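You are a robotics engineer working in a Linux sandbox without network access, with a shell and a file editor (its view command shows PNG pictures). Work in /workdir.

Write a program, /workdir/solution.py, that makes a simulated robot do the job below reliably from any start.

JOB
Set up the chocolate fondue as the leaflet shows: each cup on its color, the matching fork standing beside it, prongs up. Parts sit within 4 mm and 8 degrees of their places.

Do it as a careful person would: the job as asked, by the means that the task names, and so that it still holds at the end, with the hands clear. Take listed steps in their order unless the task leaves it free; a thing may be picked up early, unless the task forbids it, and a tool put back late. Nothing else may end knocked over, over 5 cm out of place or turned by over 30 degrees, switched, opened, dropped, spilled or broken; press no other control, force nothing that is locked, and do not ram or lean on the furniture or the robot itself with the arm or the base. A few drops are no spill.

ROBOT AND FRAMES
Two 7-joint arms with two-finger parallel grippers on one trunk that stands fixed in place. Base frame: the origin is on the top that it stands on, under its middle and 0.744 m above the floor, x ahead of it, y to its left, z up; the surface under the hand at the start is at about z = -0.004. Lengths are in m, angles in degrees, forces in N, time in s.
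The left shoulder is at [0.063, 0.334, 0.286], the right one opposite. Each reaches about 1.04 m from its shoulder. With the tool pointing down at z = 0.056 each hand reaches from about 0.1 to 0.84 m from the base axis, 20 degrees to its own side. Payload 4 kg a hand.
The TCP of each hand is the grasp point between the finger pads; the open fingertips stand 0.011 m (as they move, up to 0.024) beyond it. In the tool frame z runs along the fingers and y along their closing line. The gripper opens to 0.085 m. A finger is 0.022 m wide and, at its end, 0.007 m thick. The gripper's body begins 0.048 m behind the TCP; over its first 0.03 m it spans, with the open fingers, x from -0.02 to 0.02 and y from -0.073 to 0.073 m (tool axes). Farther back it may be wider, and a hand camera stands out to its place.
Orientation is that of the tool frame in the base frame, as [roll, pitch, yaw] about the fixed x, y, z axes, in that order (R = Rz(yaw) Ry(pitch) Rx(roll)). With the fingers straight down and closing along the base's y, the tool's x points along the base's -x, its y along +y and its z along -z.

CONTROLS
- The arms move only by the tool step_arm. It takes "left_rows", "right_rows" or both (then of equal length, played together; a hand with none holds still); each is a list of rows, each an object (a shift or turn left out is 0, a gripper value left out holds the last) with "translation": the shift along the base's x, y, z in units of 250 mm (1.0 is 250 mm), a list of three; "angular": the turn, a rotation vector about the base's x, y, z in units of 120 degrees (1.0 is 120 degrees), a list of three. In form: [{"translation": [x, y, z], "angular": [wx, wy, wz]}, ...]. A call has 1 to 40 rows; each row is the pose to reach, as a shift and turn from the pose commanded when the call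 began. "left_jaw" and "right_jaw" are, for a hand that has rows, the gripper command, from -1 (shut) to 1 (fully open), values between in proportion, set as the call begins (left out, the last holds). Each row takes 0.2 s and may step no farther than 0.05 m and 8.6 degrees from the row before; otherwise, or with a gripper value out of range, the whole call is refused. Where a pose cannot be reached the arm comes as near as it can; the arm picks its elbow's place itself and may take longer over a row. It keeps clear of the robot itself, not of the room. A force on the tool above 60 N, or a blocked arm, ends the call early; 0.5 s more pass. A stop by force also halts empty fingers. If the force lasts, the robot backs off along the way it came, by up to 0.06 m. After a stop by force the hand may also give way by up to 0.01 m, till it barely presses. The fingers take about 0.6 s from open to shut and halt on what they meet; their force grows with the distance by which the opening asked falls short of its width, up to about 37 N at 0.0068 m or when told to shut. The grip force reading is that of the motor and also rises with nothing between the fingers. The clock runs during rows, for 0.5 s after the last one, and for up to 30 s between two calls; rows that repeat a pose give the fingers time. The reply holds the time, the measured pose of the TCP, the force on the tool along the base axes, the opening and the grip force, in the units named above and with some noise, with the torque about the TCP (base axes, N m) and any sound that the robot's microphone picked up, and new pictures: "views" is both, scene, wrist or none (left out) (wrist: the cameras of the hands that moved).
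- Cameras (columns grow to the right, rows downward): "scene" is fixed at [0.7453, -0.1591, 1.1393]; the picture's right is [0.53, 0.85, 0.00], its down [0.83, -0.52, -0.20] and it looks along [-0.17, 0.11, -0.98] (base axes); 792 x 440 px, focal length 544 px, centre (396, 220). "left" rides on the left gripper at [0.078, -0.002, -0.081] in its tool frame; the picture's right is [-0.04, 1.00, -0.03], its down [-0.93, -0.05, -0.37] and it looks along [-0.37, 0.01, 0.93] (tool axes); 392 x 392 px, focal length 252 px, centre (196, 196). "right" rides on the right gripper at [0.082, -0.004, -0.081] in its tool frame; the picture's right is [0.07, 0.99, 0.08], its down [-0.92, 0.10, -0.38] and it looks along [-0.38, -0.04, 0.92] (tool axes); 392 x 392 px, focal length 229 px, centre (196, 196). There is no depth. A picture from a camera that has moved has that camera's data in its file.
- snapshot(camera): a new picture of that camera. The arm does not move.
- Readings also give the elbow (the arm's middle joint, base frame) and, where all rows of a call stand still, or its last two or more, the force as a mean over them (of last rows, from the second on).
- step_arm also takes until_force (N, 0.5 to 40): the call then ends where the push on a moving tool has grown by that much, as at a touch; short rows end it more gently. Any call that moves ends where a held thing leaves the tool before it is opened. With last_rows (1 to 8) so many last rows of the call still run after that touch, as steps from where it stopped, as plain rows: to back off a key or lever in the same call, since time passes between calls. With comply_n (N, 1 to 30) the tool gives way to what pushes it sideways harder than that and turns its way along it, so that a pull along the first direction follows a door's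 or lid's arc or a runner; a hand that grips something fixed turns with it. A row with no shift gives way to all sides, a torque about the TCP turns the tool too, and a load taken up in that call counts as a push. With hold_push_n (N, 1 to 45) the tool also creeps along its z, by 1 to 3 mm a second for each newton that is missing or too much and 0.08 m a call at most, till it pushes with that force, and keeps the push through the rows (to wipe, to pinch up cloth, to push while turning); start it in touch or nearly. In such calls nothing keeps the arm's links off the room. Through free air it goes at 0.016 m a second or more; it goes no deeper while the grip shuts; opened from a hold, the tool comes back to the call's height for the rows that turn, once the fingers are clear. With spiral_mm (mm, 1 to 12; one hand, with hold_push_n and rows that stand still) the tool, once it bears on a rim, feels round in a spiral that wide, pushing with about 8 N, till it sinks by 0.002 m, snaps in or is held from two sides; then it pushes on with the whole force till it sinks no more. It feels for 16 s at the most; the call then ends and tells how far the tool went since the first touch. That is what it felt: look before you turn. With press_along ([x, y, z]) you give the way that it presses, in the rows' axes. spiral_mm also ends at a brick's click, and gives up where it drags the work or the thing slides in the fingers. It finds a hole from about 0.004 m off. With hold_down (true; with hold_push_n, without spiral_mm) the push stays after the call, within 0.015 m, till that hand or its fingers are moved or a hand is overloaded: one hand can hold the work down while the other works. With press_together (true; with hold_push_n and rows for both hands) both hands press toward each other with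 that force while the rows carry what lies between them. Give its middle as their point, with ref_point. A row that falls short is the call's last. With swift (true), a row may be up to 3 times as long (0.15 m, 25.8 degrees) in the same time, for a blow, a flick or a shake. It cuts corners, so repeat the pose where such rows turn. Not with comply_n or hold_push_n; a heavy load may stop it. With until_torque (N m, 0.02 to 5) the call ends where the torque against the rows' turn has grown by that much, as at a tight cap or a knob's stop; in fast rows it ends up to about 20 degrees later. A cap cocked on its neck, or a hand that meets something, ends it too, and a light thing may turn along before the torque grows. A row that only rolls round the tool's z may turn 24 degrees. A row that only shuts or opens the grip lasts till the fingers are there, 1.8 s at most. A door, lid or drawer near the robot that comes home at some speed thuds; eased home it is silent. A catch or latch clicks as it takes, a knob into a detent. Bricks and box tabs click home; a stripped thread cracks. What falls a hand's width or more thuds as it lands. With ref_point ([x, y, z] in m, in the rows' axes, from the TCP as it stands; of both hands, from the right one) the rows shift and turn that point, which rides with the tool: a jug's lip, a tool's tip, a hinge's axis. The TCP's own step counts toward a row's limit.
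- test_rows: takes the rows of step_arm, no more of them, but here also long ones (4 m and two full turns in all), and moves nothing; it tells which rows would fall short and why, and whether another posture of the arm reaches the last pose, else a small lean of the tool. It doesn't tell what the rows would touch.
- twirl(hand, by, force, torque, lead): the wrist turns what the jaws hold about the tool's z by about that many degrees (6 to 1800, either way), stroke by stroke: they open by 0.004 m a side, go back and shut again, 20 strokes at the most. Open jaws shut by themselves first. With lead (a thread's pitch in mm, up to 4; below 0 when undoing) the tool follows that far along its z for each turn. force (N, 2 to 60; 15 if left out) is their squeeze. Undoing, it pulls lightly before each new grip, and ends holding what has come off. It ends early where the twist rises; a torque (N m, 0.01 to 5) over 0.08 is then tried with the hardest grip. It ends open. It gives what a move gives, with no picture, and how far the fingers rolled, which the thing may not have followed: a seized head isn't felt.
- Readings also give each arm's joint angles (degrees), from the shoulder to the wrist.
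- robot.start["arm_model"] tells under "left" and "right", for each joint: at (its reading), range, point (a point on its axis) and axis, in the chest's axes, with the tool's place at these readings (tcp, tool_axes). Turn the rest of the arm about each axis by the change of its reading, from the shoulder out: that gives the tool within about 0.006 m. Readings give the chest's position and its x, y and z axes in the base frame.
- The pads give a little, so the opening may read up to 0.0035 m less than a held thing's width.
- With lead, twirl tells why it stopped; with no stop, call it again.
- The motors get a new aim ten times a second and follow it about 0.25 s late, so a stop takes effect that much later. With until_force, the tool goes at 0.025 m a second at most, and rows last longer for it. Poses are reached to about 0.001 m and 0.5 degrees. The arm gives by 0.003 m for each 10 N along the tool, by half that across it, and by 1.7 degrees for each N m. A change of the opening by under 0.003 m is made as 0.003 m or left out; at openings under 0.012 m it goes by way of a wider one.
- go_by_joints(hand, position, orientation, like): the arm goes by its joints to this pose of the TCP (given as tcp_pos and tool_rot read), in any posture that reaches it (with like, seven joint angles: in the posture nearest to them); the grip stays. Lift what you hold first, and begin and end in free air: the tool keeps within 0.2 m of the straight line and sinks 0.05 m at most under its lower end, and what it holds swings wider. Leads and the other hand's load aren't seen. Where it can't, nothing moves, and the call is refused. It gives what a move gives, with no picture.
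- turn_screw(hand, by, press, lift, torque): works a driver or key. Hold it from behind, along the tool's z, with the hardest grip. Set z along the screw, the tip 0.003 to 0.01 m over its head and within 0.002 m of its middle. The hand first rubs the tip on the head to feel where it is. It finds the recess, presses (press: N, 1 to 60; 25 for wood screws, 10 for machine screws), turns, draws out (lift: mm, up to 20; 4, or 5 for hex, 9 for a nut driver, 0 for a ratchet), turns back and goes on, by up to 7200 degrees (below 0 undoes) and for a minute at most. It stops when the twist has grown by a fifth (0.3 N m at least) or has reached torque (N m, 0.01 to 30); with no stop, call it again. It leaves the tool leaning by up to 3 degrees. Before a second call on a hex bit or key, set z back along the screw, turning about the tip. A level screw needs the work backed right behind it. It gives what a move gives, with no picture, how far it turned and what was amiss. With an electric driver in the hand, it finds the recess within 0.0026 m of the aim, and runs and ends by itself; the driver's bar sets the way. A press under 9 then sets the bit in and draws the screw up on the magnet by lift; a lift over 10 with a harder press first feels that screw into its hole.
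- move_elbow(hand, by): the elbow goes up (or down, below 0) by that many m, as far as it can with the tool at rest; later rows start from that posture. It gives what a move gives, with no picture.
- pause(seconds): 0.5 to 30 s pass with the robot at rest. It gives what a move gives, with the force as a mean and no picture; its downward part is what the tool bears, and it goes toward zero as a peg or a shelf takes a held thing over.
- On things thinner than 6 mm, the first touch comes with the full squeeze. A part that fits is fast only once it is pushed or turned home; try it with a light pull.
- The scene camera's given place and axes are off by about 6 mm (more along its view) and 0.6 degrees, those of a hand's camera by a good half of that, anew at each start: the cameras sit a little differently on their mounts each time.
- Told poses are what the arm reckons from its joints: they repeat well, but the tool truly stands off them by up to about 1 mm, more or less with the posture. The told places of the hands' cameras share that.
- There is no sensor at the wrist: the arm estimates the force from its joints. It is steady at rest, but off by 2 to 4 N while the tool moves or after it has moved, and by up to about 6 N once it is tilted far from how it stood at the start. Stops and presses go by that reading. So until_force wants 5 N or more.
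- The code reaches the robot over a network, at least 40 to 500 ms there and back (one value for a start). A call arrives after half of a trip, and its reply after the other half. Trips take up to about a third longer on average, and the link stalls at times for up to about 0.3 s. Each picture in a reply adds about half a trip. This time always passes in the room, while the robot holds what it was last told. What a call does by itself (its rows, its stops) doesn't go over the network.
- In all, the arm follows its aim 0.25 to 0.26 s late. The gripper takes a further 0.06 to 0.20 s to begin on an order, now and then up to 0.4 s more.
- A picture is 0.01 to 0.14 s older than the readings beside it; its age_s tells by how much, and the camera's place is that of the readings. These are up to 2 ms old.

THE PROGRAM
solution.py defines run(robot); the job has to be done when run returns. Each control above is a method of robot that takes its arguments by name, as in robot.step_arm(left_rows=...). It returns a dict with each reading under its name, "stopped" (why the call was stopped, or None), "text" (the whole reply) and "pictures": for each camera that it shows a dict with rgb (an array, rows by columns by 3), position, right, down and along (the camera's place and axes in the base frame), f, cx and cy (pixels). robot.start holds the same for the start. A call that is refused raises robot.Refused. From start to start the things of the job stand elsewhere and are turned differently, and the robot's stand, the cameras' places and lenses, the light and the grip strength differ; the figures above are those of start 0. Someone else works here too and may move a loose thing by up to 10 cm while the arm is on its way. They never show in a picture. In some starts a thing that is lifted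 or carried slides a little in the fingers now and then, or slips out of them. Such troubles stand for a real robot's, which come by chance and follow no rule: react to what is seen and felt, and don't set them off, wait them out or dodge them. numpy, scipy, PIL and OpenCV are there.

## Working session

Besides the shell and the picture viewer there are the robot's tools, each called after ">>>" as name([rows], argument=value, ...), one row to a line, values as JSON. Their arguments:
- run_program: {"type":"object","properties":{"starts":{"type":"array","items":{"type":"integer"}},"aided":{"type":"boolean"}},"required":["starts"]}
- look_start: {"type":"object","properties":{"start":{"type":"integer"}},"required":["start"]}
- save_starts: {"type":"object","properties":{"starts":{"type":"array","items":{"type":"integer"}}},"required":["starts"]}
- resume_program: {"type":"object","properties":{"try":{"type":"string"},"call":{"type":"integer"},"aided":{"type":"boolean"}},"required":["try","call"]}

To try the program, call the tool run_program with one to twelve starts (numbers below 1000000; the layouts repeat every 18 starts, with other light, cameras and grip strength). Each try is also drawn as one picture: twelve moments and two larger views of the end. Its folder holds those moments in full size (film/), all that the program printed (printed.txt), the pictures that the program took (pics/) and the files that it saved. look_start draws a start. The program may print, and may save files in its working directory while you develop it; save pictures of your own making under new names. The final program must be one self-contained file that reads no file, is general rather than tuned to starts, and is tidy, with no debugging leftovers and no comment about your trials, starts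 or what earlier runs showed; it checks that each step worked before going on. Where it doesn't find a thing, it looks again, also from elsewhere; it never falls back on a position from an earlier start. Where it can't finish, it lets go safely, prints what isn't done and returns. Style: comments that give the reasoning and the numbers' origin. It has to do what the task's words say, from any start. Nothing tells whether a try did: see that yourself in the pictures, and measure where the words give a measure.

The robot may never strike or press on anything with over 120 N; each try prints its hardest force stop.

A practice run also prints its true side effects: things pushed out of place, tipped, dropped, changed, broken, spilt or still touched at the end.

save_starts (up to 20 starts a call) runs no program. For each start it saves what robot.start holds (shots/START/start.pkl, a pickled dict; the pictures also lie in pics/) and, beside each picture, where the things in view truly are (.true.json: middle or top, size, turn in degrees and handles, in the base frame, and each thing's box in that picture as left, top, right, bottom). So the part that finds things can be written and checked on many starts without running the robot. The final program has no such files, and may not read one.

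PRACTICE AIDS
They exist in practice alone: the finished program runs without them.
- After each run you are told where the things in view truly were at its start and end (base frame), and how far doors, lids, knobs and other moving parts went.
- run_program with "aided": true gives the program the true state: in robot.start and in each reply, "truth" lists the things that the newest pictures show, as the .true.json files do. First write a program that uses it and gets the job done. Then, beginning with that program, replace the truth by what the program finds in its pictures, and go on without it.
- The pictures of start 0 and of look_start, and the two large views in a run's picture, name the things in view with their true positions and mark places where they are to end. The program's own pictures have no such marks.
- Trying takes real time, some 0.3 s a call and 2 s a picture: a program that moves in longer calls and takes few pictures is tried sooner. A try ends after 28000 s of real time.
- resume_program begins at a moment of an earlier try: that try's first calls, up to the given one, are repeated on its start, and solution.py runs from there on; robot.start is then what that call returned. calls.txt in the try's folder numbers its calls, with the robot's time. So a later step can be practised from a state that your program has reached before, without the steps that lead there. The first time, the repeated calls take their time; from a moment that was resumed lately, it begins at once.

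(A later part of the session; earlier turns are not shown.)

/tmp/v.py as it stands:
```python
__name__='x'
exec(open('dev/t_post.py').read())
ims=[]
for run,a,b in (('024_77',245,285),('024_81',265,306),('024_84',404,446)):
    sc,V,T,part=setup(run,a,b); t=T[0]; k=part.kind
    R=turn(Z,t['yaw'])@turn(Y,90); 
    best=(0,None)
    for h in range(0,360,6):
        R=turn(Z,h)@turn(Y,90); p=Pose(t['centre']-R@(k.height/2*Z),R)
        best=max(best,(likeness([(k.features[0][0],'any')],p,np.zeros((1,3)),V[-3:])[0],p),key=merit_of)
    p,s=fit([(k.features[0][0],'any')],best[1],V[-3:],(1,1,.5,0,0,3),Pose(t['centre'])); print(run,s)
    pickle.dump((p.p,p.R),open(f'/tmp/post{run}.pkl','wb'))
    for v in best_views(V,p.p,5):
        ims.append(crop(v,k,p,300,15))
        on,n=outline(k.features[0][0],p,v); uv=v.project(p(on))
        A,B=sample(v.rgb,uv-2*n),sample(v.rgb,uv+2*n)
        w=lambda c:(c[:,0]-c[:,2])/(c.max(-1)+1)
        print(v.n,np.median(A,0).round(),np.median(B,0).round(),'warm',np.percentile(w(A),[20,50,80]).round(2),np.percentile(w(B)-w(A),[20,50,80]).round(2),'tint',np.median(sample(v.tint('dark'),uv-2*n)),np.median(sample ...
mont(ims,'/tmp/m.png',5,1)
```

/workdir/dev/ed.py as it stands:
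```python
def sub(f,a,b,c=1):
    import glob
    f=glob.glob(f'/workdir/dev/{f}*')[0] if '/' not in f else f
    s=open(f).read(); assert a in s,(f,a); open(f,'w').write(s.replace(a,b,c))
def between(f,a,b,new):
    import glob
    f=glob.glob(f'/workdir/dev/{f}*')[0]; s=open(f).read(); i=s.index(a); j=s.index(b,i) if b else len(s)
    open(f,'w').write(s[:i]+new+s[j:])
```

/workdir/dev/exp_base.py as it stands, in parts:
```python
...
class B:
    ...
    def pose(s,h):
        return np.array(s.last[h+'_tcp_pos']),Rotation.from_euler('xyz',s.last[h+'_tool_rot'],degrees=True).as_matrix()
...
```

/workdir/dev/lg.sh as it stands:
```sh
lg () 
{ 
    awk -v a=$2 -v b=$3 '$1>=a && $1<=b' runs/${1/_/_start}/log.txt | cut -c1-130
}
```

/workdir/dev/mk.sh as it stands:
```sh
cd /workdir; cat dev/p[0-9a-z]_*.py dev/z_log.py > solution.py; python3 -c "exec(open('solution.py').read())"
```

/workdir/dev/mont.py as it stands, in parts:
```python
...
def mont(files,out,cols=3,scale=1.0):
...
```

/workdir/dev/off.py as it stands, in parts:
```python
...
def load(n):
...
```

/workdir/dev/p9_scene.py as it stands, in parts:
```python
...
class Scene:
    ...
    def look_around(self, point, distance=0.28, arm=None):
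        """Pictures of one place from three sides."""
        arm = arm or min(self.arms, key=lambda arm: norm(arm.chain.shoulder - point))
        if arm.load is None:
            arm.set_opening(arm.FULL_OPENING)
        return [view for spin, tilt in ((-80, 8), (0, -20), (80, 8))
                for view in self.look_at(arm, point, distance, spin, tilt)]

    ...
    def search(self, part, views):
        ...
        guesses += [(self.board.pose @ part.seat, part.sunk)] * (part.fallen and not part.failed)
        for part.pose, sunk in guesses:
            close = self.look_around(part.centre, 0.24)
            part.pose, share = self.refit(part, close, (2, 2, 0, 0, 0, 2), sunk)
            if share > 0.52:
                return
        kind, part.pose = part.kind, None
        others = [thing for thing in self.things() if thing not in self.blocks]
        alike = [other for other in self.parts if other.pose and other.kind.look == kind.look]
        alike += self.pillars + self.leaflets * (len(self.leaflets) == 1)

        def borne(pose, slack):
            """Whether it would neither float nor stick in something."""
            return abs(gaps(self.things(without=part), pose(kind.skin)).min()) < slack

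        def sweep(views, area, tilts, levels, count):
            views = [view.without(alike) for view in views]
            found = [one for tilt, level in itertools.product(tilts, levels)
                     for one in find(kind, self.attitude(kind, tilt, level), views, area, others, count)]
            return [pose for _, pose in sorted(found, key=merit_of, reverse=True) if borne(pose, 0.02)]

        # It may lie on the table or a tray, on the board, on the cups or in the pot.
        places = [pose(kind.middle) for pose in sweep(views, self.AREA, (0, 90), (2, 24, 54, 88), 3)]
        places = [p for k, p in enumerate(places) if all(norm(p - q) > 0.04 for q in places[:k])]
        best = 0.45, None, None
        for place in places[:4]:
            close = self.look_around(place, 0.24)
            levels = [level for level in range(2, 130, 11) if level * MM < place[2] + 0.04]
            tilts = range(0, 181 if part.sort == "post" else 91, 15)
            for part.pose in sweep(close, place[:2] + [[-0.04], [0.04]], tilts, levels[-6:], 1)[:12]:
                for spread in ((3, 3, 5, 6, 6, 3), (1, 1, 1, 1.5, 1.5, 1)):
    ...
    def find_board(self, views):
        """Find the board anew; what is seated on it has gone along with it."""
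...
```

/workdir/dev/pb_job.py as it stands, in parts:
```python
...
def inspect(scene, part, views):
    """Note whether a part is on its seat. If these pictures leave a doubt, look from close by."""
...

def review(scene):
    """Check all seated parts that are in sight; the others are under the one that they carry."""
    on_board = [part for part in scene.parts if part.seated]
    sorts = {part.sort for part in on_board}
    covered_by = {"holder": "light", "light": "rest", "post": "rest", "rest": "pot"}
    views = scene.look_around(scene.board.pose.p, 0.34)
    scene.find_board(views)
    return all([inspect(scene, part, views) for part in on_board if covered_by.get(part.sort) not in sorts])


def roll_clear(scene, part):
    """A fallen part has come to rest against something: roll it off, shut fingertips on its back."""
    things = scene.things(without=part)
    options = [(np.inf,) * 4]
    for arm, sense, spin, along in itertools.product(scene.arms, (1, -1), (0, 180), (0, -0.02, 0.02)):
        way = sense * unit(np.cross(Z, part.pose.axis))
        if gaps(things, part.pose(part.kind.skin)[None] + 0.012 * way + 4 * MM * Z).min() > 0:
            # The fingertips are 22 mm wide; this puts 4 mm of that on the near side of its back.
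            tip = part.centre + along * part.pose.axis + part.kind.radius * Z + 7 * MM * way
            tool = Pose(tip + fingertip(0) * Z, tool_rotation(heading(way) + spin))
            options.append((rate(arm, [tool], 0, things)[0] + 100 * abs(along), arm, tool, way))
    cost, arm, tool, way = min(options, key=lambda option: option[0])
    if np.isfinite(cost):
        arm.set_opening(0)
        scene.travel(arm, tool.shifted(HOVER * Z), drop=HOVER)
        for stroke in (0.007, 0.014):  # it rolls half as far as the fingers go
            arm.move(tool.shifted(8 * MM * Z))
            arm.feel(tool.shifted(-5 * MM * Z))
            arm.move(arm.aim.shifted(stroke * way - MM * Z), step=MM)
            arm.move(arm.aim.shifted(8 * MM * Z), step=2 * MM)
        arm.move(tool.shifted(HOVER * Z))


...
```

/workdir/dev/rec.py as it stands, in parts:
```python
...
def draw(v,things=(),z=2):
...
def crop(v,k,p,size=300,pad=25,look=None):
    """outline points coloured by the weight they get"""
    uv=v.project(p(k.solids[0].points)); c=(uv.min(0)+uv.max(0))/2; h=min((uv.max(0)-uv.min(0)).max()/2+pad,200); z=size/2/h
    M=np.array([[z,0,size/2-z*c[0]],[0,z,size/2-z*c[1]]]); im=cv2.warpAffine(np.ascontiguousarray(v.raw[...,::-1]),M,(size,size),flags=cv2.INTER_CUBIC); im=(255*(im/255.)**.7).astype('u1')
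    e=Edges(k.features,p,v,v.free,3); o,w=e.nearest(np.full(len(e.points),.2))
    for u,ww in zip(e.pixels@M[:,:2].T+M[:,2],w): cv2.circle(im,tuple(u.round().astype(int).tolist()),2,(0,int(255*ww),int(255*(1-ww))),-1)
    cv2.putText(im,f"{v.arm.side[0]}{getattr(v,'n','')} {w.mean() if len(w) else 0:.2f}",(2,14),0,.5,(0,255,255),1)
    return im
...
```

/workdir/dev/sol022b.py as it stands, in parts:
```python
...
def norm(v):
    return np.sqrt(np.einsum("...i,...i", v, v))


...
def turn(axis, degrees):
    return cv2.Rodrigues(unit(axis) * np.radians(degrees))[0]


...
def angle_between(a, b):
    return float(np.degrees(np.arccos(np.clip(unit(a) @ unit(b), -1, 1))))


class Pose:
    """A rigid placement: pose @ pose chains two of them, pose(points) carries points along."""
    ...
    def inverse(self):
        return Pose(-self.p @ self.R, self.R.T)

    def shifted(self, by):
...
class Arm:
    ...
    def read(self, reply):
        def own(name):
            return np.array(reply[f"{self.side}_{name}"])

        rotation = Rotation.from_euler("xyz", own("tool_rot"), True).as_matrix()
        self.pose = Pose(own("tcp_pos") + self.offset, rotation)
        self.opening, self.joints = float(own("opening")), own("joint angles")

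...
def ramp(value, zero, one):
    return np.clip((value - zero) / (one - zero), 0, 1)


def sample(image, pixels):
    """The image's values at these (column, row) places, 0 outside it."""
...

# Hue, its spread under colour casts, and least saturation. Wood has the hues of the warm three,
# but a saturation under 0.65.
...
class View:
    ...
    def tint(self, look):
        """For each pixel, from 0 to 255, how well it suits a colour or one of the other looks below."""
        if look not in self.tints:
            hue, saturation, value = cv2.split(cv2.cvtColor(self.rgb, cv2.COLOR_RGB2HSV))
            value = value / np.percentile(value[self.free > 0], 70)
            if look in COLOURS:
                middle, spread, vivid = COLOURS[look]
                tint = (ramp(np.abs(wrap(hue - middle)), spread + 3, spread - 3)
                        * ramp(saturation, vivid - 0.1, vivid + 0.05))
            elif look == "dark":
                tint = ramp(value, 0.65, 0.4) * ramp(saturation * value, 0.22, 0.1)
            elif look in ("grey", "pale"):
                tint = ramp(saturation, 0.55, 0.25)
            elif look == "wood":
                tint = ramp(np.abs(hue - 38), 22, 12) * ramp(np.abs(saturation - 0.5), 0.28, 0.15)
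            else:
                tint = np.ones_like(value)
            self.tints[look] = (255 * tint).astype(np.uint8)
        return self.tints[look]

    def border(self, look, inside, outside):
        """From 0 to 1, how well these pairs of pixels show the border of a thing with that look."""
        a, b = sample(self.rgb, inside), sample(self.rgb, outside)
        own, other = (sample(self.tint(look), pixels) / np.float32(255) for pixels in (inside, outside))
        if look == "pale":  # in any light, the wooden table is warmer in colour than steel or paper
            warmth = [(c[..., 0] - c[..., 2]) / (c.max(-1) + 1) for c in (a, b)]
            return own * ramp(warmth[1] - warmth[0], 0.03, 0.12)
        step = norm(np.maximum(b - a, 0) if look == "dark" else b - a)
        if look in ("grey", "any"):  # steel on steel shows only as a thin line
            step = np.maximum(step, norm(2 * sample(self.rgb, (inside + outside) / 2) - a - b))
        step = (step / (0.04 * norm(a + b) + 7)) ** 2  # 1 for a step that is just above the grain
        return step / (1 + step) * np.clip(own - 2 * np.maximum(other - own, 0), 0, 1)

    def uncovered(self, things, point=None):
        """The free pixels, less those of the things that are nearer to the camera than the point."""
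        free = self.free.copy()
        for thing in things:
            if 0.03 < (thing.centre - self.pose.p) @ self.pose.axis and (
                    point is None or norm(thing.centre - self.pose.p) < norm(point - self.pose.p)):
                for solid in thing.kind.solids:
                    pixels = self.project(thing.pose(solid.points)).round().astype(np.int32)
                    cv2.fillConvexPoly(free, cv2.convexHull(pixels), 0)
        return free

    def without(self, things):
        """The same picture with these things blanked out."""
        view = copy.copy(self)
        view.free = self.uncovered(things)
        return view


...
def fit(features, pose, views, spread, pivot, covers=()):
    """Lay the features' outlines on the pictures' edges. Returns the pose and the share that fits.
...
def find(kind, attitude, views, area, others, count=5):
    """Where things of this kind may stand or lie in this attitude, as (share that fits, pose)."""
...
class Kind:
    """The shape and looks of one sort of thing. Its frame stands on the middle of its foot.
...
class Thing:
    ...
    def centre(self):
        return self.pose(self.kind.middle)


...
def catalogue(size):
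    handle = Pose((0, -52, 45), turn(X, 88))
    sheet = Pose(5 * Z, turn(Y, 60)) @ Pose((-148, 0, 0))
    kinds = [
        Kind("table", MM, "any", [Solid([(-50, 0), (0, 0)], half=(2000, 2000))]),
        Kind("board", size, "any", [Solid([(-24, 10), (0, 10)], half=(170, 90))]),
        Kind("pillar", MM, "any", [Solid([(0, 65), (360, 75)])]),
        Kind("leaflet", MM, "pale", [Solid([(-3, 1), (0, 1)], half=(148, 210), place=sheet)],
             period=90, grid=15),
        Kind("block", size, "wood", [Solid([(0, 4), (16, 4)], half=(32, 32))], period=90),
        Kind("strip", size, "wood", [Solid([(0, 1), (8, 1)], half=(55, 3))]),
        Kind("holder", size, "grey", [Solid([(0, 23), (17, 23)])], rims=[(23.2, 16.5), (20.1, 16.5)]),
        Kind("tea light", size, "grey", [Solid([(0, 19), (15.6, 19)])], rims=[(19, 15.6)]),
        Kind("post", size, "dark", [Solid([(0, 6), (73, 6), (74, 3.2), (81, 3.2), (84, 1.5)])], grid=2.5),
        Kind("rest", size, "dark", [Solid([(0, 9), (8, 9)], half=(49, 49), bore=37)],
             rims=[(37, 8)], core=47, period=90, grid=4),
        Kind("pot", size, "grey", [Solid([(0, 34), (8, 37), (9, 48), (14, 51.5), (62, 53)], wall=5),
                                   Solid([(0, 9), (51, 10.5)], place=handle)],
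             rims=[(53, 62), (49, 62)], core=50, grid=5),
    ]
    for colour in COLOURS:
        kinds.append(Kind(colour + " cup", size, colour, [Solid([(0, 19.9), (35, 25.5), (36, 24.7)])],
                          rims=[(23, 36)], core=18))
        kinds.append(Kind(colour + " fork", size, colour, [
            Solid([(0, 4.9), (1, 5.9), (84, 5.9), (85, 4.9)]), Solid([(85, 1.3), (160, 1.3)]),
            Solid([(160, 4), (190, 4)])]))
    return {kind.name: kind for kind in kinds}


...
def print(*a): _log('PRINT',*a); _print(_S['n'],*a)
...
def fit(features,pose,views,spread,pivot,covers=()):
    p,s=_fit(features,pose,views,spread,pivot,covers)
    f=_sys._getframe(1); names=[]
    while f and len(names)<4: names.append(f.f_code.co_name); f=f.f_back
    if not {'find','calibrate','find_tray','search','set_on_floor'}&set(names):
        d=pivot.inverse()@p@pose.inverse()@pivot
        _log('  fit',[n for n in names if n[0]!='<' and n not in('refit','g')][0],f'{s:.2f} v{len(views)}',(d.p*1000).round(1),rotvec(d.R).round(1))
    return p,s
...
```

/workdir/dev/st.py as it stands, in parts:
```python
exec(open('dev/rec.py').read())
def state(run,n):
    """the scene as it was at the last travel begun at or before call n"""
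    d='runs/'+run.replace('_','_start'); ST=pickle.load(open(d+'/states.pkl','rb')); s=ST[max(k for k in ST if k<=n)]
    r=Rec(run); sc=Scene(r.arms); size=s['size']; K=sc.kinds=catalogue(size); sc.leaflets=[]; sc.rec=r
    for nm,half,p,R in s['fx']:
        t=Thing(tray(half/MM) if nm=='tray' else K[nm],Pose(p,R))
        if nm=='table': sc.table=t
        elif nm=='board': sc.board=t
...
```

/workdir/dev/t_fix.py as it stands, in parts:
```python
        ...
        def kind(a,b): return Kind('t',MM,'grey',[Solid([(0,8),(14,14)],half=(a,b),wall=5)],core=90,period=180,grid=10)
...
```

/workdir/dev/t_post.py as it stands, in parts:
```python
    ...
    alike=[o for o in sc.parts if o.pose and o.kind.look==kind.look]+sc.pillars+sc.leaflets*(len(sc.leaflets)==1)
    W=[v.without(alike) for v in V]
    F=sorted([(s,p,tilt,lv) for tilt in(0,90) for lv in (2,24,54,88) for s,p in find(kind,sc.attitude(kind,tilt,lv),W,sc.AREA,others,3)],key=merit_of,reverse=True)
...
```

View /tmp/m.png

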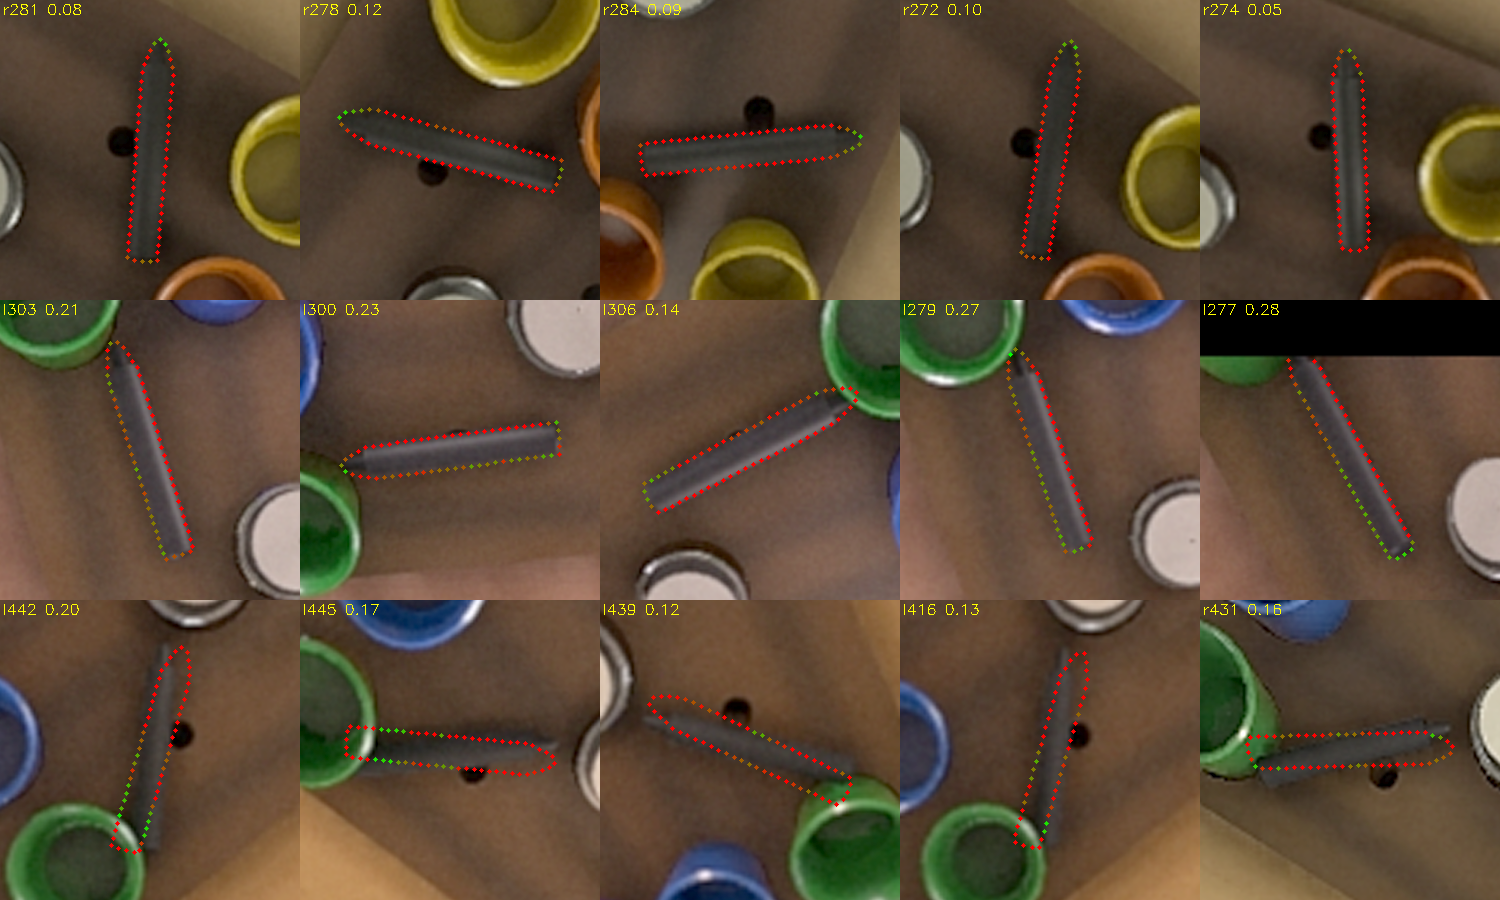

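```bash
cd /workdir && cat > /tmp/e3.py <<'EOF'
exec(open('dev/ed.py').read())
sub('p5','''            elif look == "dark":
''','''            elif look in ("dark", "iron"):
''')
between('p5','''        if look == "pale":  # in any light''','''    def uncovered''','''        warmer = warmth(b) - warmth(a)  # in any light, wood is warmer in colour than metal or paper
        if look == "pale":
            return own * ramp(warmer, 0.03, 0.12)
        step = norm(np.maximum(b - a, 0) if look in ("dark", "iron") else b - a)
        if look in ("grey", "any"):  # steel on steel shows only as a thin line
            step = np.maximum(step, norm(2 * sample(self.rgb, (inside + outside) / 2) - a - b))
        step = (step / (0.04 * norm(a + b) + 7)) ** 2  # 1 for a step that is just above the grain
        step = step / (1 + step)
        if look == "iron":  # it is no darker than the board
            step = np.maximum(step, 0.8 * ramp(warmer, 0.1, 0.28))
        return step * np.clip(own - 2 * np.maximum(other - own, 0), 0, 1)

''')
sub('p5','''# Hue, its spread''','''def warmth(rgb):
    return (rgb[..., 0] - rgb[..., 2]) / (np.maximum(rgb[..., 0], rgb[..., 2]) + 1)


# Hue, its spread''')
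between('p5','''    def without(self''',None,'''    def without(self, things, look):
        """The same picture, in which these things and their blurred edges no longer have that look."""
        view = copy.copy(self)
        view.tints = {look: self.tint(look) * cv2.erode(self.uncovered(things), np.ones((5, 5)))}
        return view


''')
sub('p8','''Kind("post", size, "dark"''','''Kind("post", size, "iron"''')
sub('p8','''Kind("rest", size, "dark"''','''Kind("rest", size, "iron"''')
sub('p9','''view.without(alike)''','''view.without(alike, kind.look)''')
sub('dev/t_post.py','v.without(alike)','v.without(alike,kind.look)')
EOF
python3 /tmp/e3.py; sh dev/mk.sh; cat dev/off.py | head -20
export OMP_NUM_THREADS=1; (python3 dev/t_post.py 024_77 024_81 > /tmp/a.txt 2>&1 &  python3 dev/t_post.py 024_84 023_77 023_81 > /tmp/b.txt 2>&1; wait); cat /tmp/a.txt /tmp/b.txt; sed -i "s/,'any')\]/,'iron')]/g" /tmp/v.py;  python3 /tmp/v.py | grep 024
```

```text
import pickle,glob,sys,time
from types import SimpleNamespace as NS
for f in sorted(glob.glob('dev/p[0-9a-z]_*.py')): exec(compile(open(f).read(),f,'exec'))
sys.path.insert(0,'dev'); from mont import mont
np.set_printoptions(suppress=True,linewidth=200)
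FILES={int(f.split('start')[1].split('/')[0]):f for f in glob.glob('runs/01[23]_*/shots.pkl')}
class FakeArm:
    def __init__(s,side): s.side=side; s.mount_error=np.zeros(6); s.offset=np.zeros(3); s.balls=hand_balls(np.array([.08,0,-.081]))
    def correct(s,m,o): s.mount_error,s.offset=m,o
def load(n):
    truth,S=pickle.load(open(FILES[n],'rb'))
    arms={s:FakeArm(s) for s in('left','right')}; V=[]; T={}
    for tag,side,pic,pose,op,tr in S:
        a=arms[side]; a.pose=Pose(*pose); a.opening=op; a.load=None; v=View(pic,a); v.tag=tag; v.raw=pic['rgb']; V.append(v)
        for t in tr or []: T[t['name']+(str(np.round(np.array(t['centre'][:2])/.02)) if 'post' in t['name'] else '')]=t
    L=[]
    for t in list(truth)+list(T.values()):
        if not any(u['name']==t['name'] and norm(np.subtract(u['centre'],t['centre']))<.005 for u in L): L.append(t)
    return arms,V,L
def loadcal(n):
024_77 245 [([0.506, -0.081, 0.022], 90)] 59s
    ['0.70* 90/24 [ 0.51 -0.08]', '0.60* 90/24 [ 0.5  -0.08]', '0.56* 90/24 [ 0.52 -0.08]', '0.29 0/24 [ 0.51 -0.07]', '0.24 90/54 [0.5  0.11]', '0.23 90/54 [0.5 0.1]']
024_77 342 [([0.506, -0.081, 0.022], 90)] 50s
    ['0.67* 90/24 [ 0.51 -0.08]', '0.63 90/2 [ 0.37 -0.46]', '0.58* 90/24 [ 0.5  -0.08]', '0.55 90/2 [ 0.6  -0.48]', '0.46 90/24 [ 0.48 -0.09]', '0.32 0/24 [ 0.51 -0.07]']
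024_81 265 [([0.582, 0.091, 0.023], 90)] 32s
    ['0.66* 90/24 [0.58 0.09]', '0.56* 90/24 [0.57 0.09]', '0.51* 90/24 [0.59 0.09]', '0.41 90/2 [ 0.38 -0.37]', '0.41 90/2 [ 0.37 -0.27]', '0.39 90/2 [ 0.37 -0.23]']
024_81 361 [([0.582, 0.091, 0.023], 90)] 38s
    ['0.73* 90/24 [0.58 0.09]', '0.57* 90/24 [0.57 0.09]', '0.53* 90/24 [0.59 0.09]', '0.40 90/2 [ 0.38 -0.35]', '0.40 90/2 [ 0.38 -0.31]', '0.38 90/2 [0.35 0.29]']
024_84 404 [([0.457, 0.066, 0.026], 90)] 41s
    ['0.71 90/2 [ 0.43 -0.35]', '0.70 90/2 [ 0.43 -0.36]', '0.62 90/2 [ 0.27 -0.68]', '0.62* 90/24 [0.46 0.07]', '0.55* 90/24 [0.45 0.07]', '0.52* 90/24 [0.47 0.06]']
024_84 500 [([0.457, 0.066, 0.026], 90)] 35s
    ['0.75 90/2 [ 0.43 -0.36]', '0.73 90/2 [ 0.44 -0.4 ]', '0.72 90/2 [ 0.44 -0.41]', '0.56* 90/24 [0.45 0.07]', '0.56* 90/24 [0.46 0.07]', '0.52* 90/24 [0.46 0.06]']
023_77 345 [([0.572, 0.267, 0.002], 90)] 50s
    ['0.89* 90/2 [0.57 0.27]', '0.79* 90/2 [0.58 0.27]', '0.69 0/2 [0.6 0.4]', '0.66 0/24 [ 0.41 -0.06]', '0.65* 90/2 [0.56 0.26]', '0.57 0/24 [0.6 0.4]']
023_81 528 [([0.608, 0.388, 0.003], 90)] 39s
    ['0.83* 90/2 [0.61 0.39]', '0.71* 90/2 [0.61 0.4 ]', '0.70 0/2 [0.52 0.51]', '0.66 0/24 [0.47 0.01]', '0.60 0/24 [0.52 0.5 ]', '0.58* 90/2 [0.6  0.38]']
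024_77 0.5917476933039656
024_81 0.5800498075378961
024_84 0.6187124108274882
```

View /tmp/m.png

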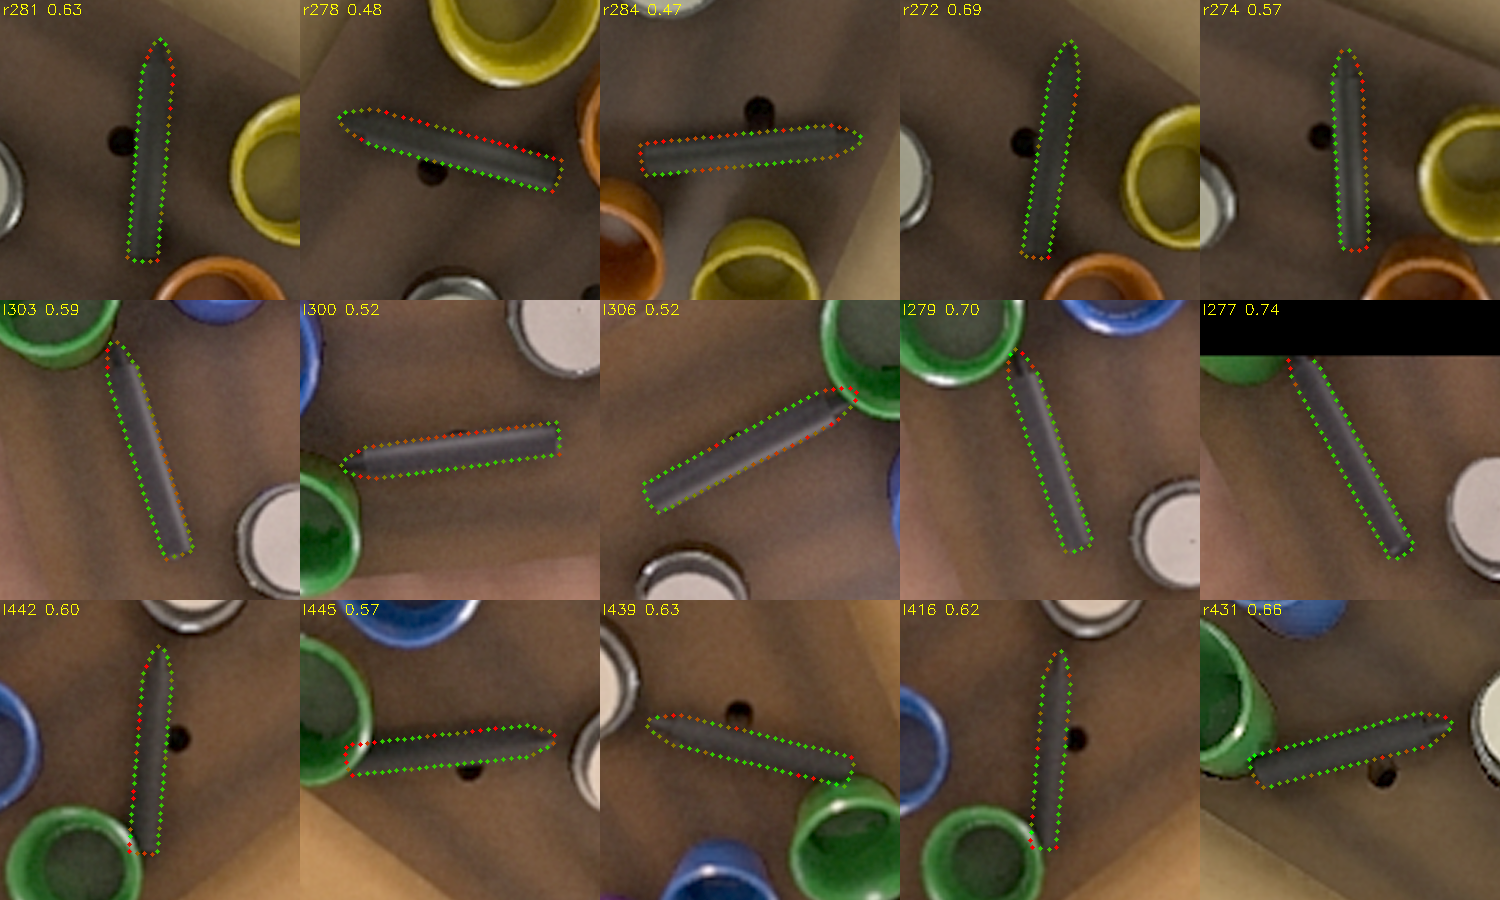

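```bash
cd /workdir && . dev/lg.sh; lg 024_81 1772 2180 | grep -E "fit_board|PRINT|inspect .* (True|False)|TAKE|SEARCHED" | head -40; echo; lg 024_81 262 900 | grep -E "PRINT|TAKE|SEARCHED|ROLL|feel|SET_"
```

```text
1772  5491   inspect orange cup True 0.91
1772  5491   inspect yellow cup True 0.69
1772  5491   inspect green cup True 0.24
1772  5491   inspect blue cup True 0.67
1772  5491   inspect purple cup True 0.38
1772  5491   inspect tea light True 0.24
1772  5491   inspect post True 0.18
1772  5491 PRINT post: it is not to be found
1801  5531   fit fit_board 0.54 v5 [0.3 0.2 0. ] [0. 0. 0.]
1801  5531   fit fit_board 0.26 v5 [-1.8  0.3  0. ] [0. 0. 0.]
1801  5531   fit fit_board 0.66 v5 [ -5.7 -12.5   0. ] [0.  0.  0.1]
1801  5531   fit fit_board 0.67 v5 [-0.  0.  0.] [0. 0. 0.]
1843  5714 SEARCHED post None 
1888  5903 SEARCHED post None 
1933  6086 SEARCHED post None 
1988  6324 SEARCHED rest [0.531 0.052 0.075] err[-0.8 -1.  -5.3] tilt 11/8 yaw 84/173
1999  6364   fit fit_board 0.39 v3 [-0.1 -3.4  0. ] [ 0.   0.  -0.2]
1999  6364   fit fit_board 0.09 v3 [ 0.2 -0.1  0. ] [0.  0.  0.3]
1999  6364   fit fit_board 0.68 v3 [-7.3 -1.1  0. ] [0.  0.  4.6]
1999  6364   fit fit_board 0.71 v3 [-0. -0.  0.] [ 0.  0. -0.]
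1999  6364   inspect red cup True 0.51
2010  6386   inspect orange cup True 0.88
2010  6386   inspect yellow cup True 0.7
2010  6386   inspect green cup True 0.46
2021  6409   inspect blue cup False 1.0
2034  6437   inspect purple cup True 0.9
2034  6437   inspect tea light True 0.23
2046  6458   inspect post False None
2046  6458 TAKE blue cup left [0.637 0.034 0.03 ] tilt 14
2056  6473   fit fit_board 0.23 v1 [ 2.8 -0.9  0.2] [ 0.   0.  -0.1]
2056  6473   fit fit_board 0.23 v1 [ 2.7 -1.2 -0. ] [ 0.  0. -0.]
2070  6497   fit fit_board 0.20 v3 [-2.1 -4.6  0. ] [0.  0.  0.2]
2070  6497   fit fit_board 0.05 v3 [0.3 0.5 0. ] [ 0.  0. -0.]
2070  6497   fit fit_board 0.56 v3 [-7.4 -1.   0. ] [0.  0.  1.6]
2070  6497   fit fit_board 0.58 v3 [0. 0. 0.] [0. 0. 0.]
2072  6500   fit fit_board 0.03 v1 [-0.1  0.5 -0.1] [0.  0.  0.1]
2072  6500   fit fit_board 0.04 v1 [ 0.3  0.1 -0. ] [0. 0. 0.]
2086  6524   fit fit_board 0.14 v3 [ 4.9 -4.   0. ] [0.  0.  0.8]
2086  6524   fit fit_board 0.04 v3 [-0.5  0.5  0. ] [ 0.  0. -0.]
2086  6524   fit fit_board 0.56 v3 [-7.4 -1.   0. ] [0.  0.  1.6]

 265   459 PRINT post: dropped
 350   713 SEARCHED post [0.336 0.497 0.005] err[-193.2   32.8  -34.4] tilt 88/0 yaw -99/178
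 361   762 ROLL
 361   762 PRINT post: there was no room for the fingers
 444  1033 SEARCHED post [0.338 0.498 0.004] err[-190.6   33.7  -34.9] tilt 91/0 yaw -103/178
 455  1061 ROLL
 455  1061 PRINT post: there was no room for the fingers
 541  1339 SEARCHED post [0.337 0.497 0.005] err[-192.5   33.   -34.3] tilt 88/0 yaw -149/178
 552  1391 ROLL
 552  1391 PRINT post: there was no room for the fingers
 636  1676 SEARCHED post [0.367 0.504 0.005] err[-161.7   40.5  -34.5] tilt 89/0 yaw 132/178
 647  1727 ROLL
 647  1727 PRINT post: there was no room for the fingers
 732  2001 SEARCHED post [0.339 0.5   0.012] err[-190.4   35.6  -27.1] tilt 83/0 yaw 19/178
 743  2053 TAKE post left [0.339 0.5   0.012] tilt 38
 749  2068   feel left 2.2 [0.6 0.5]
 752  2073 PRINT post: the fingers did not close on it
 826  2293 SEARCHED post [0.582 0.095 0.027] err[-0.4  3.8  3.7] tilt 90/90 yaw 81/-96
 848  2367 TAKE post left [0.582 0.095 0.027] tilt 28
 856  2386   feel left 0.2 [0.1 0.4]
 867  2406   feel left 14.4 [0.3 0.2]
 868  2407   feel left 14.3 [-0.3  0.1]
 871  2409 TAKE post left [0.529 0.464 0.039] tilt 0
 879  2423   feel left -0.1 [0.3 0.3]
 888  2436   feel left 7.1 [ 0.1 -0.1]
 891  2438 TAKE rest left [0.367 0.445 0.009] tilt 0
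 898  2451   feel left 0.1 [-0.2 -0.5]
```

```bash
cd /workdir && grep -E "fit_board" runs/024_start81/log.txt | awk '$1>900 && $1<2000' | cut -c1-90 | awk 'NR%4==2||NR%4==0' | paste - - | cut -c1-170; cat > /tmp/v.py <<'EOF'
exec(open('dev/st.py').read())
ims=[]
sc,arm,goal=state('024_81',900)
for a,b in ((935,965),(1735,1765),(1989,2010)):
    S=[n for n in sc.rec.shots if a<=n<=b]; print(S)
    for n in S[:4]:
        v=sc.rec.view(n); print(n,[(t['centre'],t['yaw'],t['tilt']) for t in v.truth if 'board' in t['name']], sc.rec.R[n][2]['pictures'][v.arm.side].get('age_s'))
        ims+=[draw(v,[(sc.board.kind,sc.board.pose)]+[(p.kind,p.pose) for p in sc.parts if p.seated],z=1)]
mont(ims,'/tmp/m.png',4,1)
EOF
python3 /tmp/v.py
```

```text
 904  2459   fit fit_board 0.65 v1 [ 0.  -0.   0.1] [0. 0. 0.]	 937  2501   fit fit_board 0.85 v6 [0. 0. 0.] [ 0.  0. -0.]
 937  2501   fit fit_board 0.85 v6 [-0. -0.  0.] [ 0.  0. -0.]	1005  2773   fit fit_board 0.87 v3 [-0.  0.  0.] [ 0.  0. -0.]
1005  2773   fit fit_board 0.87 v3 [-0. -0.  0.] [ 0.  0. -0.]	1077  2899   fit fit_board 0.69 v5 [0. 0. 0.] [ 0.  0. -0.]
1077  2899   fit fit_board 0.69 v5 [-0. -0.  0.] [ 0.  0. -0.]	1280  3740   fit fit_board 0.71 v3 [-0. -0.  0.] [0. 0. 0.]
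1280  3740   fit fit_board 0.71 v3 [-0. -0.  0.] [ 0.  0. -0.]	1321  3806   fit fit_board 0.68 v5 [0. 0. 0.] [ 0.  0. -0.]
1321  3806   fit fit_board 0.67 v5 [-0. -0.  0.] [0. 0. 0.]	1523  4548   fit fit_board 0.71 v3 [-0. -0.  0.] [0. 0. 0.]
1523  4548   fit fit_board 0.71 v3 [-0. -0.  0.] [ 0.  0. -0.]	1562  4604   fit fit_board 0.70 v6 [0. 0. 0.] [ 0.  0. -0.]
1562  4604   fit fit_board 0.70 v6 [-0. -0.  0.] [ 0.  0. -0.]	1761  5469   fit fit_board 0.71 v3 [ 0. -0.  0.] [ 0.  0. -0.]
1761  5469   fit fit_board 0.71 v3 [-0.  -0.1  0. ] [ 0.  0. -0.]	1801  5531   fit fit_board 0.26 v5 [-1.8  0.3  0. ] [0. 0. 0.]
1801  5531   fit fit_board 0.67 v5 [-0.  0.  0.] [0. 0. 0.]	1999  6364   fit fit_board 0.09 v3 [ 0.2 -0.1  0. ] [0.  0.  0.3]
1999  6364   fit fit_board 0.71 v3 [-0. -0.  0.] [ 0.  0. -0.]	
[935, 937, 943, 946, 949, 954, 957, 960]
935 [([0.527, 0.052, 0.005], -7.0, 0)] 0.052
937 [([0.527, 0.052, 0.005], -7.0, 0)] 0.053
943 [([0.527, 0.052, 0.005], -7.0, 0)] 0.039
946 [([0.527, 0.052, 0.005], -7.0, 0)] 0.036
[1736, 1739, 1744, 1747, 1750, 1755, 1758, 1761]
1736 [([0.527, 0.052, 0.005], -7.0, 0)] 0.038
1739 [([0.527, 0.052, 0.005], -7.0, 0)] 0.033
1744 [([0.527, 0.052, 0.005], -7.0, 0)] 0.03
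1747 [([0.527, 0.052, 0.005], -7.0, 0)] 0.028
[1993, 1996, 1999, 2004, 2007, 2010]
1993 [([0.527, 0.052, 0.005], -7.0, 0)] 0.047
1996 [([0.527, 0.052, 0.005], -7.0, 0)] 0.038
1999 [([0.527, 0.052, 0.005], -7.0, 0)] 0.052
2004 [([0.527, 0.052, 0.005], -7.0, 0)] 0.045
```

View /tmp/m.png

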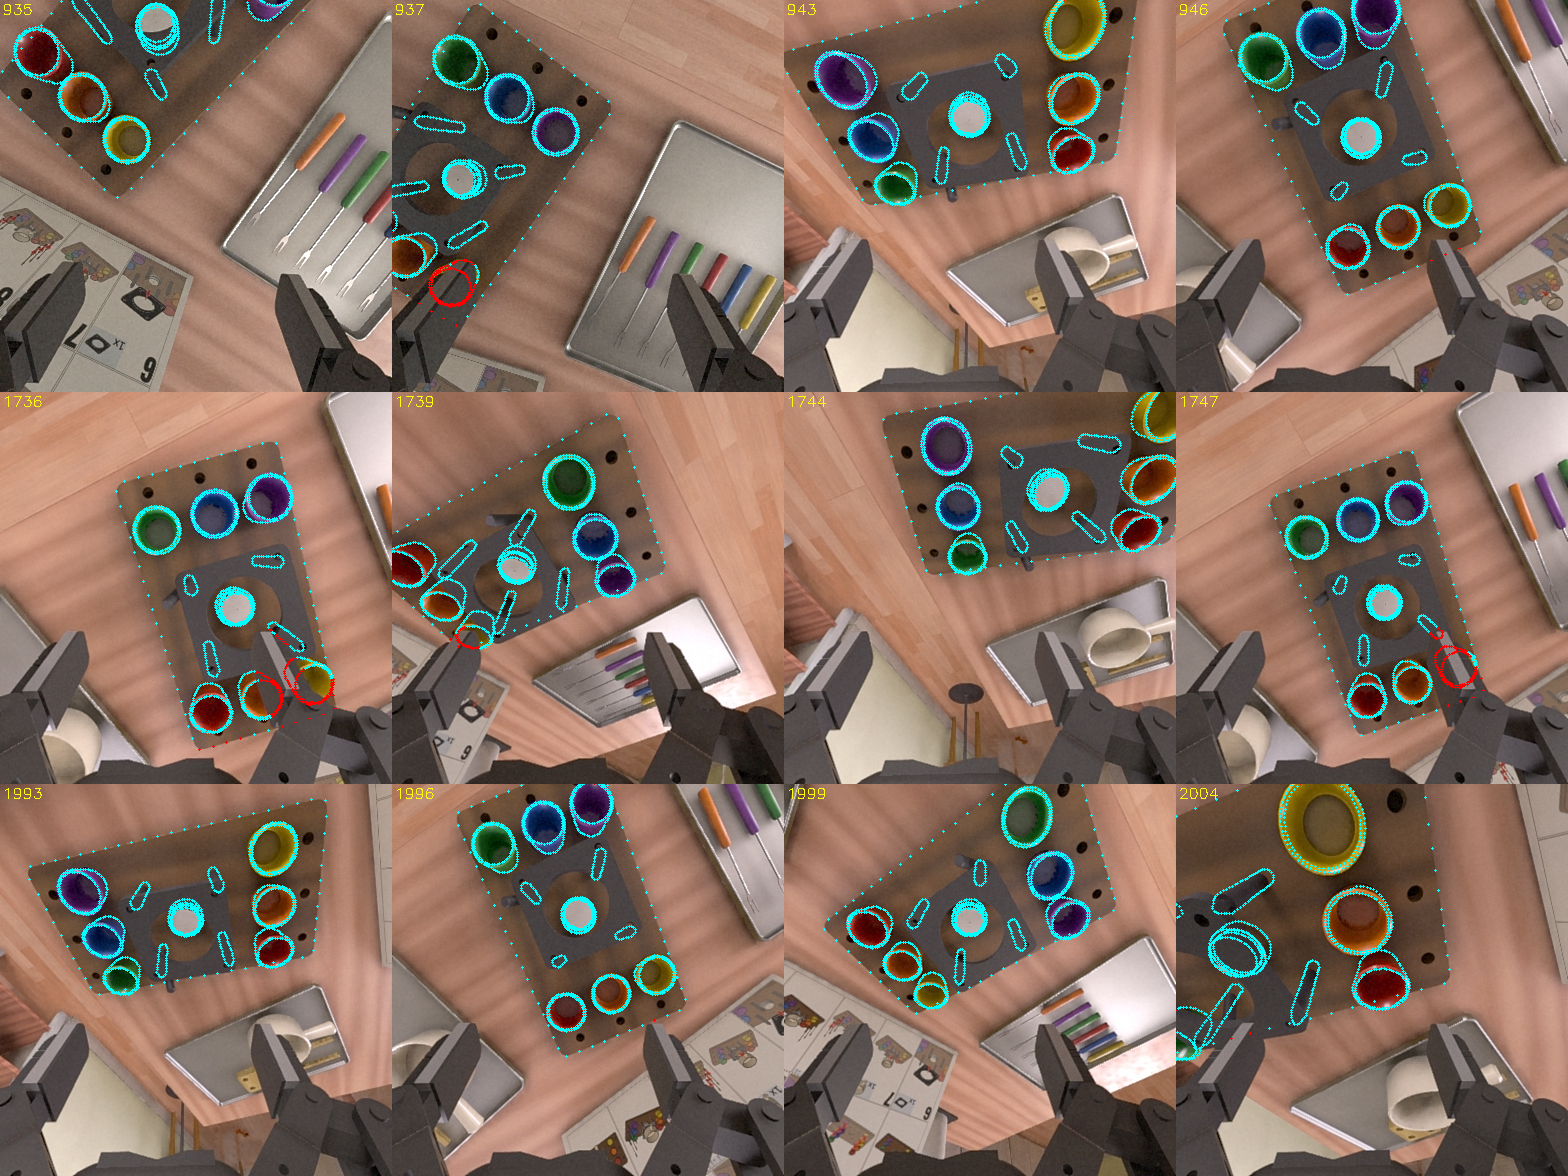

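```bash
cd /workdir && cat > /tmp/e4.py <<'EOF'
exec(open('dev/ed.py').read())
sub('p1','''        return Pose(-self.p @ self.R, self.R.T)
''','''        back = np.linalg.inv(self.R)  # with the transpose, rounding errors would triple at each refit
        return Pose(-back @ self.p, back)
''')
between('pb','''def review(scene):''','''def roll_clear''','''def review(scene):
    """Check the seated parts, except those that are hidden under another."""
    def hidden(part):
        return any(other.centre[2] > part.centre[2]
                   and norm((other.centre - part.centre)[:2]) < other.kind.radius + part.kind.radius
                   for other in scene.parts if other.pose)

    views = scene.look_around(scene.board.pose.p, 0.34)
    scene.find_board(views)
    return all([inspect(scene, part, views) for part in scene.parts if part.seated and not hidden(part)])


''')
sub('p9','''        alike = [other for other in self.parts if other.pose and other.kind.look == kind.look]
''','''        alike = [other for other in self.parts if other.pose  # in dim light a fork looks like a post
                 and (other.kind.look == kind.look or (part.sort, other.sort) == ("post", "fork"))]
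''')
sub('p9','''(2, 24, 54, 88), 3)]''','''(2, 24, 54, 88), 6)]''')
EOF
python3 /tmp/e4.py; sh dev/mk.sh
cat > dev/t_pin.py <<'EOF'
"""lying posts in close views: how well do the two directions differ"""
exec(open('dev/st.py').read())
import os
if not os.path.exists('/tmp/pins.pkl'):
  C=[]
  for run in ['024_77','024_81','024_84','024_85','024_86','024_87','023_77','023_81','023_76','023_78','023_82','023_83']:
    sc,arm,goal=state(run,150); R=sc.rec.R; S=sc.rec.shots; seen={}
    for i in range(len(S)-2):
        tri=S[i:i+3]
        if tri[2]-tri[0]>8: continue
        for t in R[tri[1]][2].get('truth') or []:
            if 'post' in t['name'] and 80<t['tilt']<100:
                c=np.array(t['centre']); P=[next(iter(R[n][2]['pictures'].values())) for n in tri]
                if all(norm(c-p['position'])<.29 and angle_between(c-p['position'],p['along'])<25 for p in P):
                    key=tuple(np.round(c,2))
                    if seen.get(key,0)<2: seen[key]=seen.get(key,0)+1; C.append((run,tri,t))
  pickle.dump(C,open('/tmp/pins.pkl','wb'))
ims=[]
for run,tri,t in pickle.load(open('/tmp/pins.pkl','rb')):
    sc,arm,goal=state(run,tri[0]); V=[sc.rec.view(n) for n in tri]; k=sc.kinds['post']; c=np.array(t['centre'])
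    F=find(k,Pose((0,0,c[2]),turn(Y,90))@Pose(-k.middle),V,c[:2]+[[-.02],[.02]],[sc.table],1); p=F[0][1]
    pts=k.solids[0].points; pin=pts[:,2]>73.5*k.size; fe=[(pts[pin],'iron'),(pts[~pin],'iron')]
    out=[]
    for q in (p,p@Pose(2*k.middle,turn(Y,180))):
        a=fit(k.features,q,V,(1,1,5,1,1,0),q@Pose(k.middle)); b=fit(fe,q,V,(1,1,6,1,1,0),q@Pose(k.middle))
        out.append((b[1],b[0],a[1],fit(fe[:1],b[0],V,np.zeros(6),q)[1]))
    print(run,tri[0],t['yaw'],'hull %.2f/%.2f two %.2f/%.2f pin %.2f/%.2f'%tuple(o[j] for j in(2,0,3) for o in out))
    q=max(out,key=merit_of)[1]; ims.append(crop(V[1],k,q,260,12))
mont(ims,'/tmp/m.png',6,1)
EOF
OMP_NUM_THREADS=1 python3 dev/t_pin.py
```

```text
024_77 278 110.0 hull 0.63/0.56 two 0.61/0.50 pin 0.44/0.28
024_77 312 110.0 hull 0.66/0.58 two 0.64/0.52 pin 0.47/0.34
024_81 300 -96.0 hull 0.58/0.51 two 0.57/0.47 pin 0.48/0.24
024_81 394 -96.0 hull 0.57/0.52 two 0.57/0.49 pin 0.49/0.42
024_84 439 -127.0 hull 0.62/0.54 two 0.59/0.48 pin 0.45/0.24
024_84 461 -127.0 hull 0.61/0.54 two 0.58/0.49 pin 0.41/0.15
023_77 388 117.0 hull 0.76/0.65 two 0.75/0.56 pin 0.61/0.25
023_77 520 117.0 hull 0.73/0.62 two 0.72/0.52 pin 0.62/0.20
023_77 725 92.0 hull 0.73/0.63 two 0.71/0.57 pin 0.67/0.31
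023_77 903 159.0 hull 0.70/0.60 two 0.68/0.55 pin 0.64/0.30
023_77 925 159.0 hull 0.69/0.60 two 0.68/0.54 pin 0.62/0.25
023_77 970 88.0 hull 0.74/0.64 two 0.73/0.60 pin 0.68/0.41
023_81 571 -28.0 hull 0.75/0.65 two 0.73/0.57 pin 0.59/0.27
023_81 688 -28.0 hull 0.73/0.62 two 0.72/0.54 pin 0.62/0.17
023_81 699 85.0 hull 0.71/0.65 two 0.72/0.58 pin 0.55/0.20
023_81 824 175.0 hull 0.78/0.70 two 0.75/0.61 pin 0.52/0.16
023_81 835 86.0 hull 0.72/0.65 two 0.72/0.60 pin 0.55/0.22
023_81 1129 -135.0 hull 0.82/0.75 two 0.77/0.67 pin 0.35/0.29
023_81 1132 -135.0 hull 0.81/0.74 two 0.77/0.66 pin 0.37/0.26
023_81 1151 175.0 hull 0.80/0.72 two 0.76/0.60 pin 0.49/0.11
```

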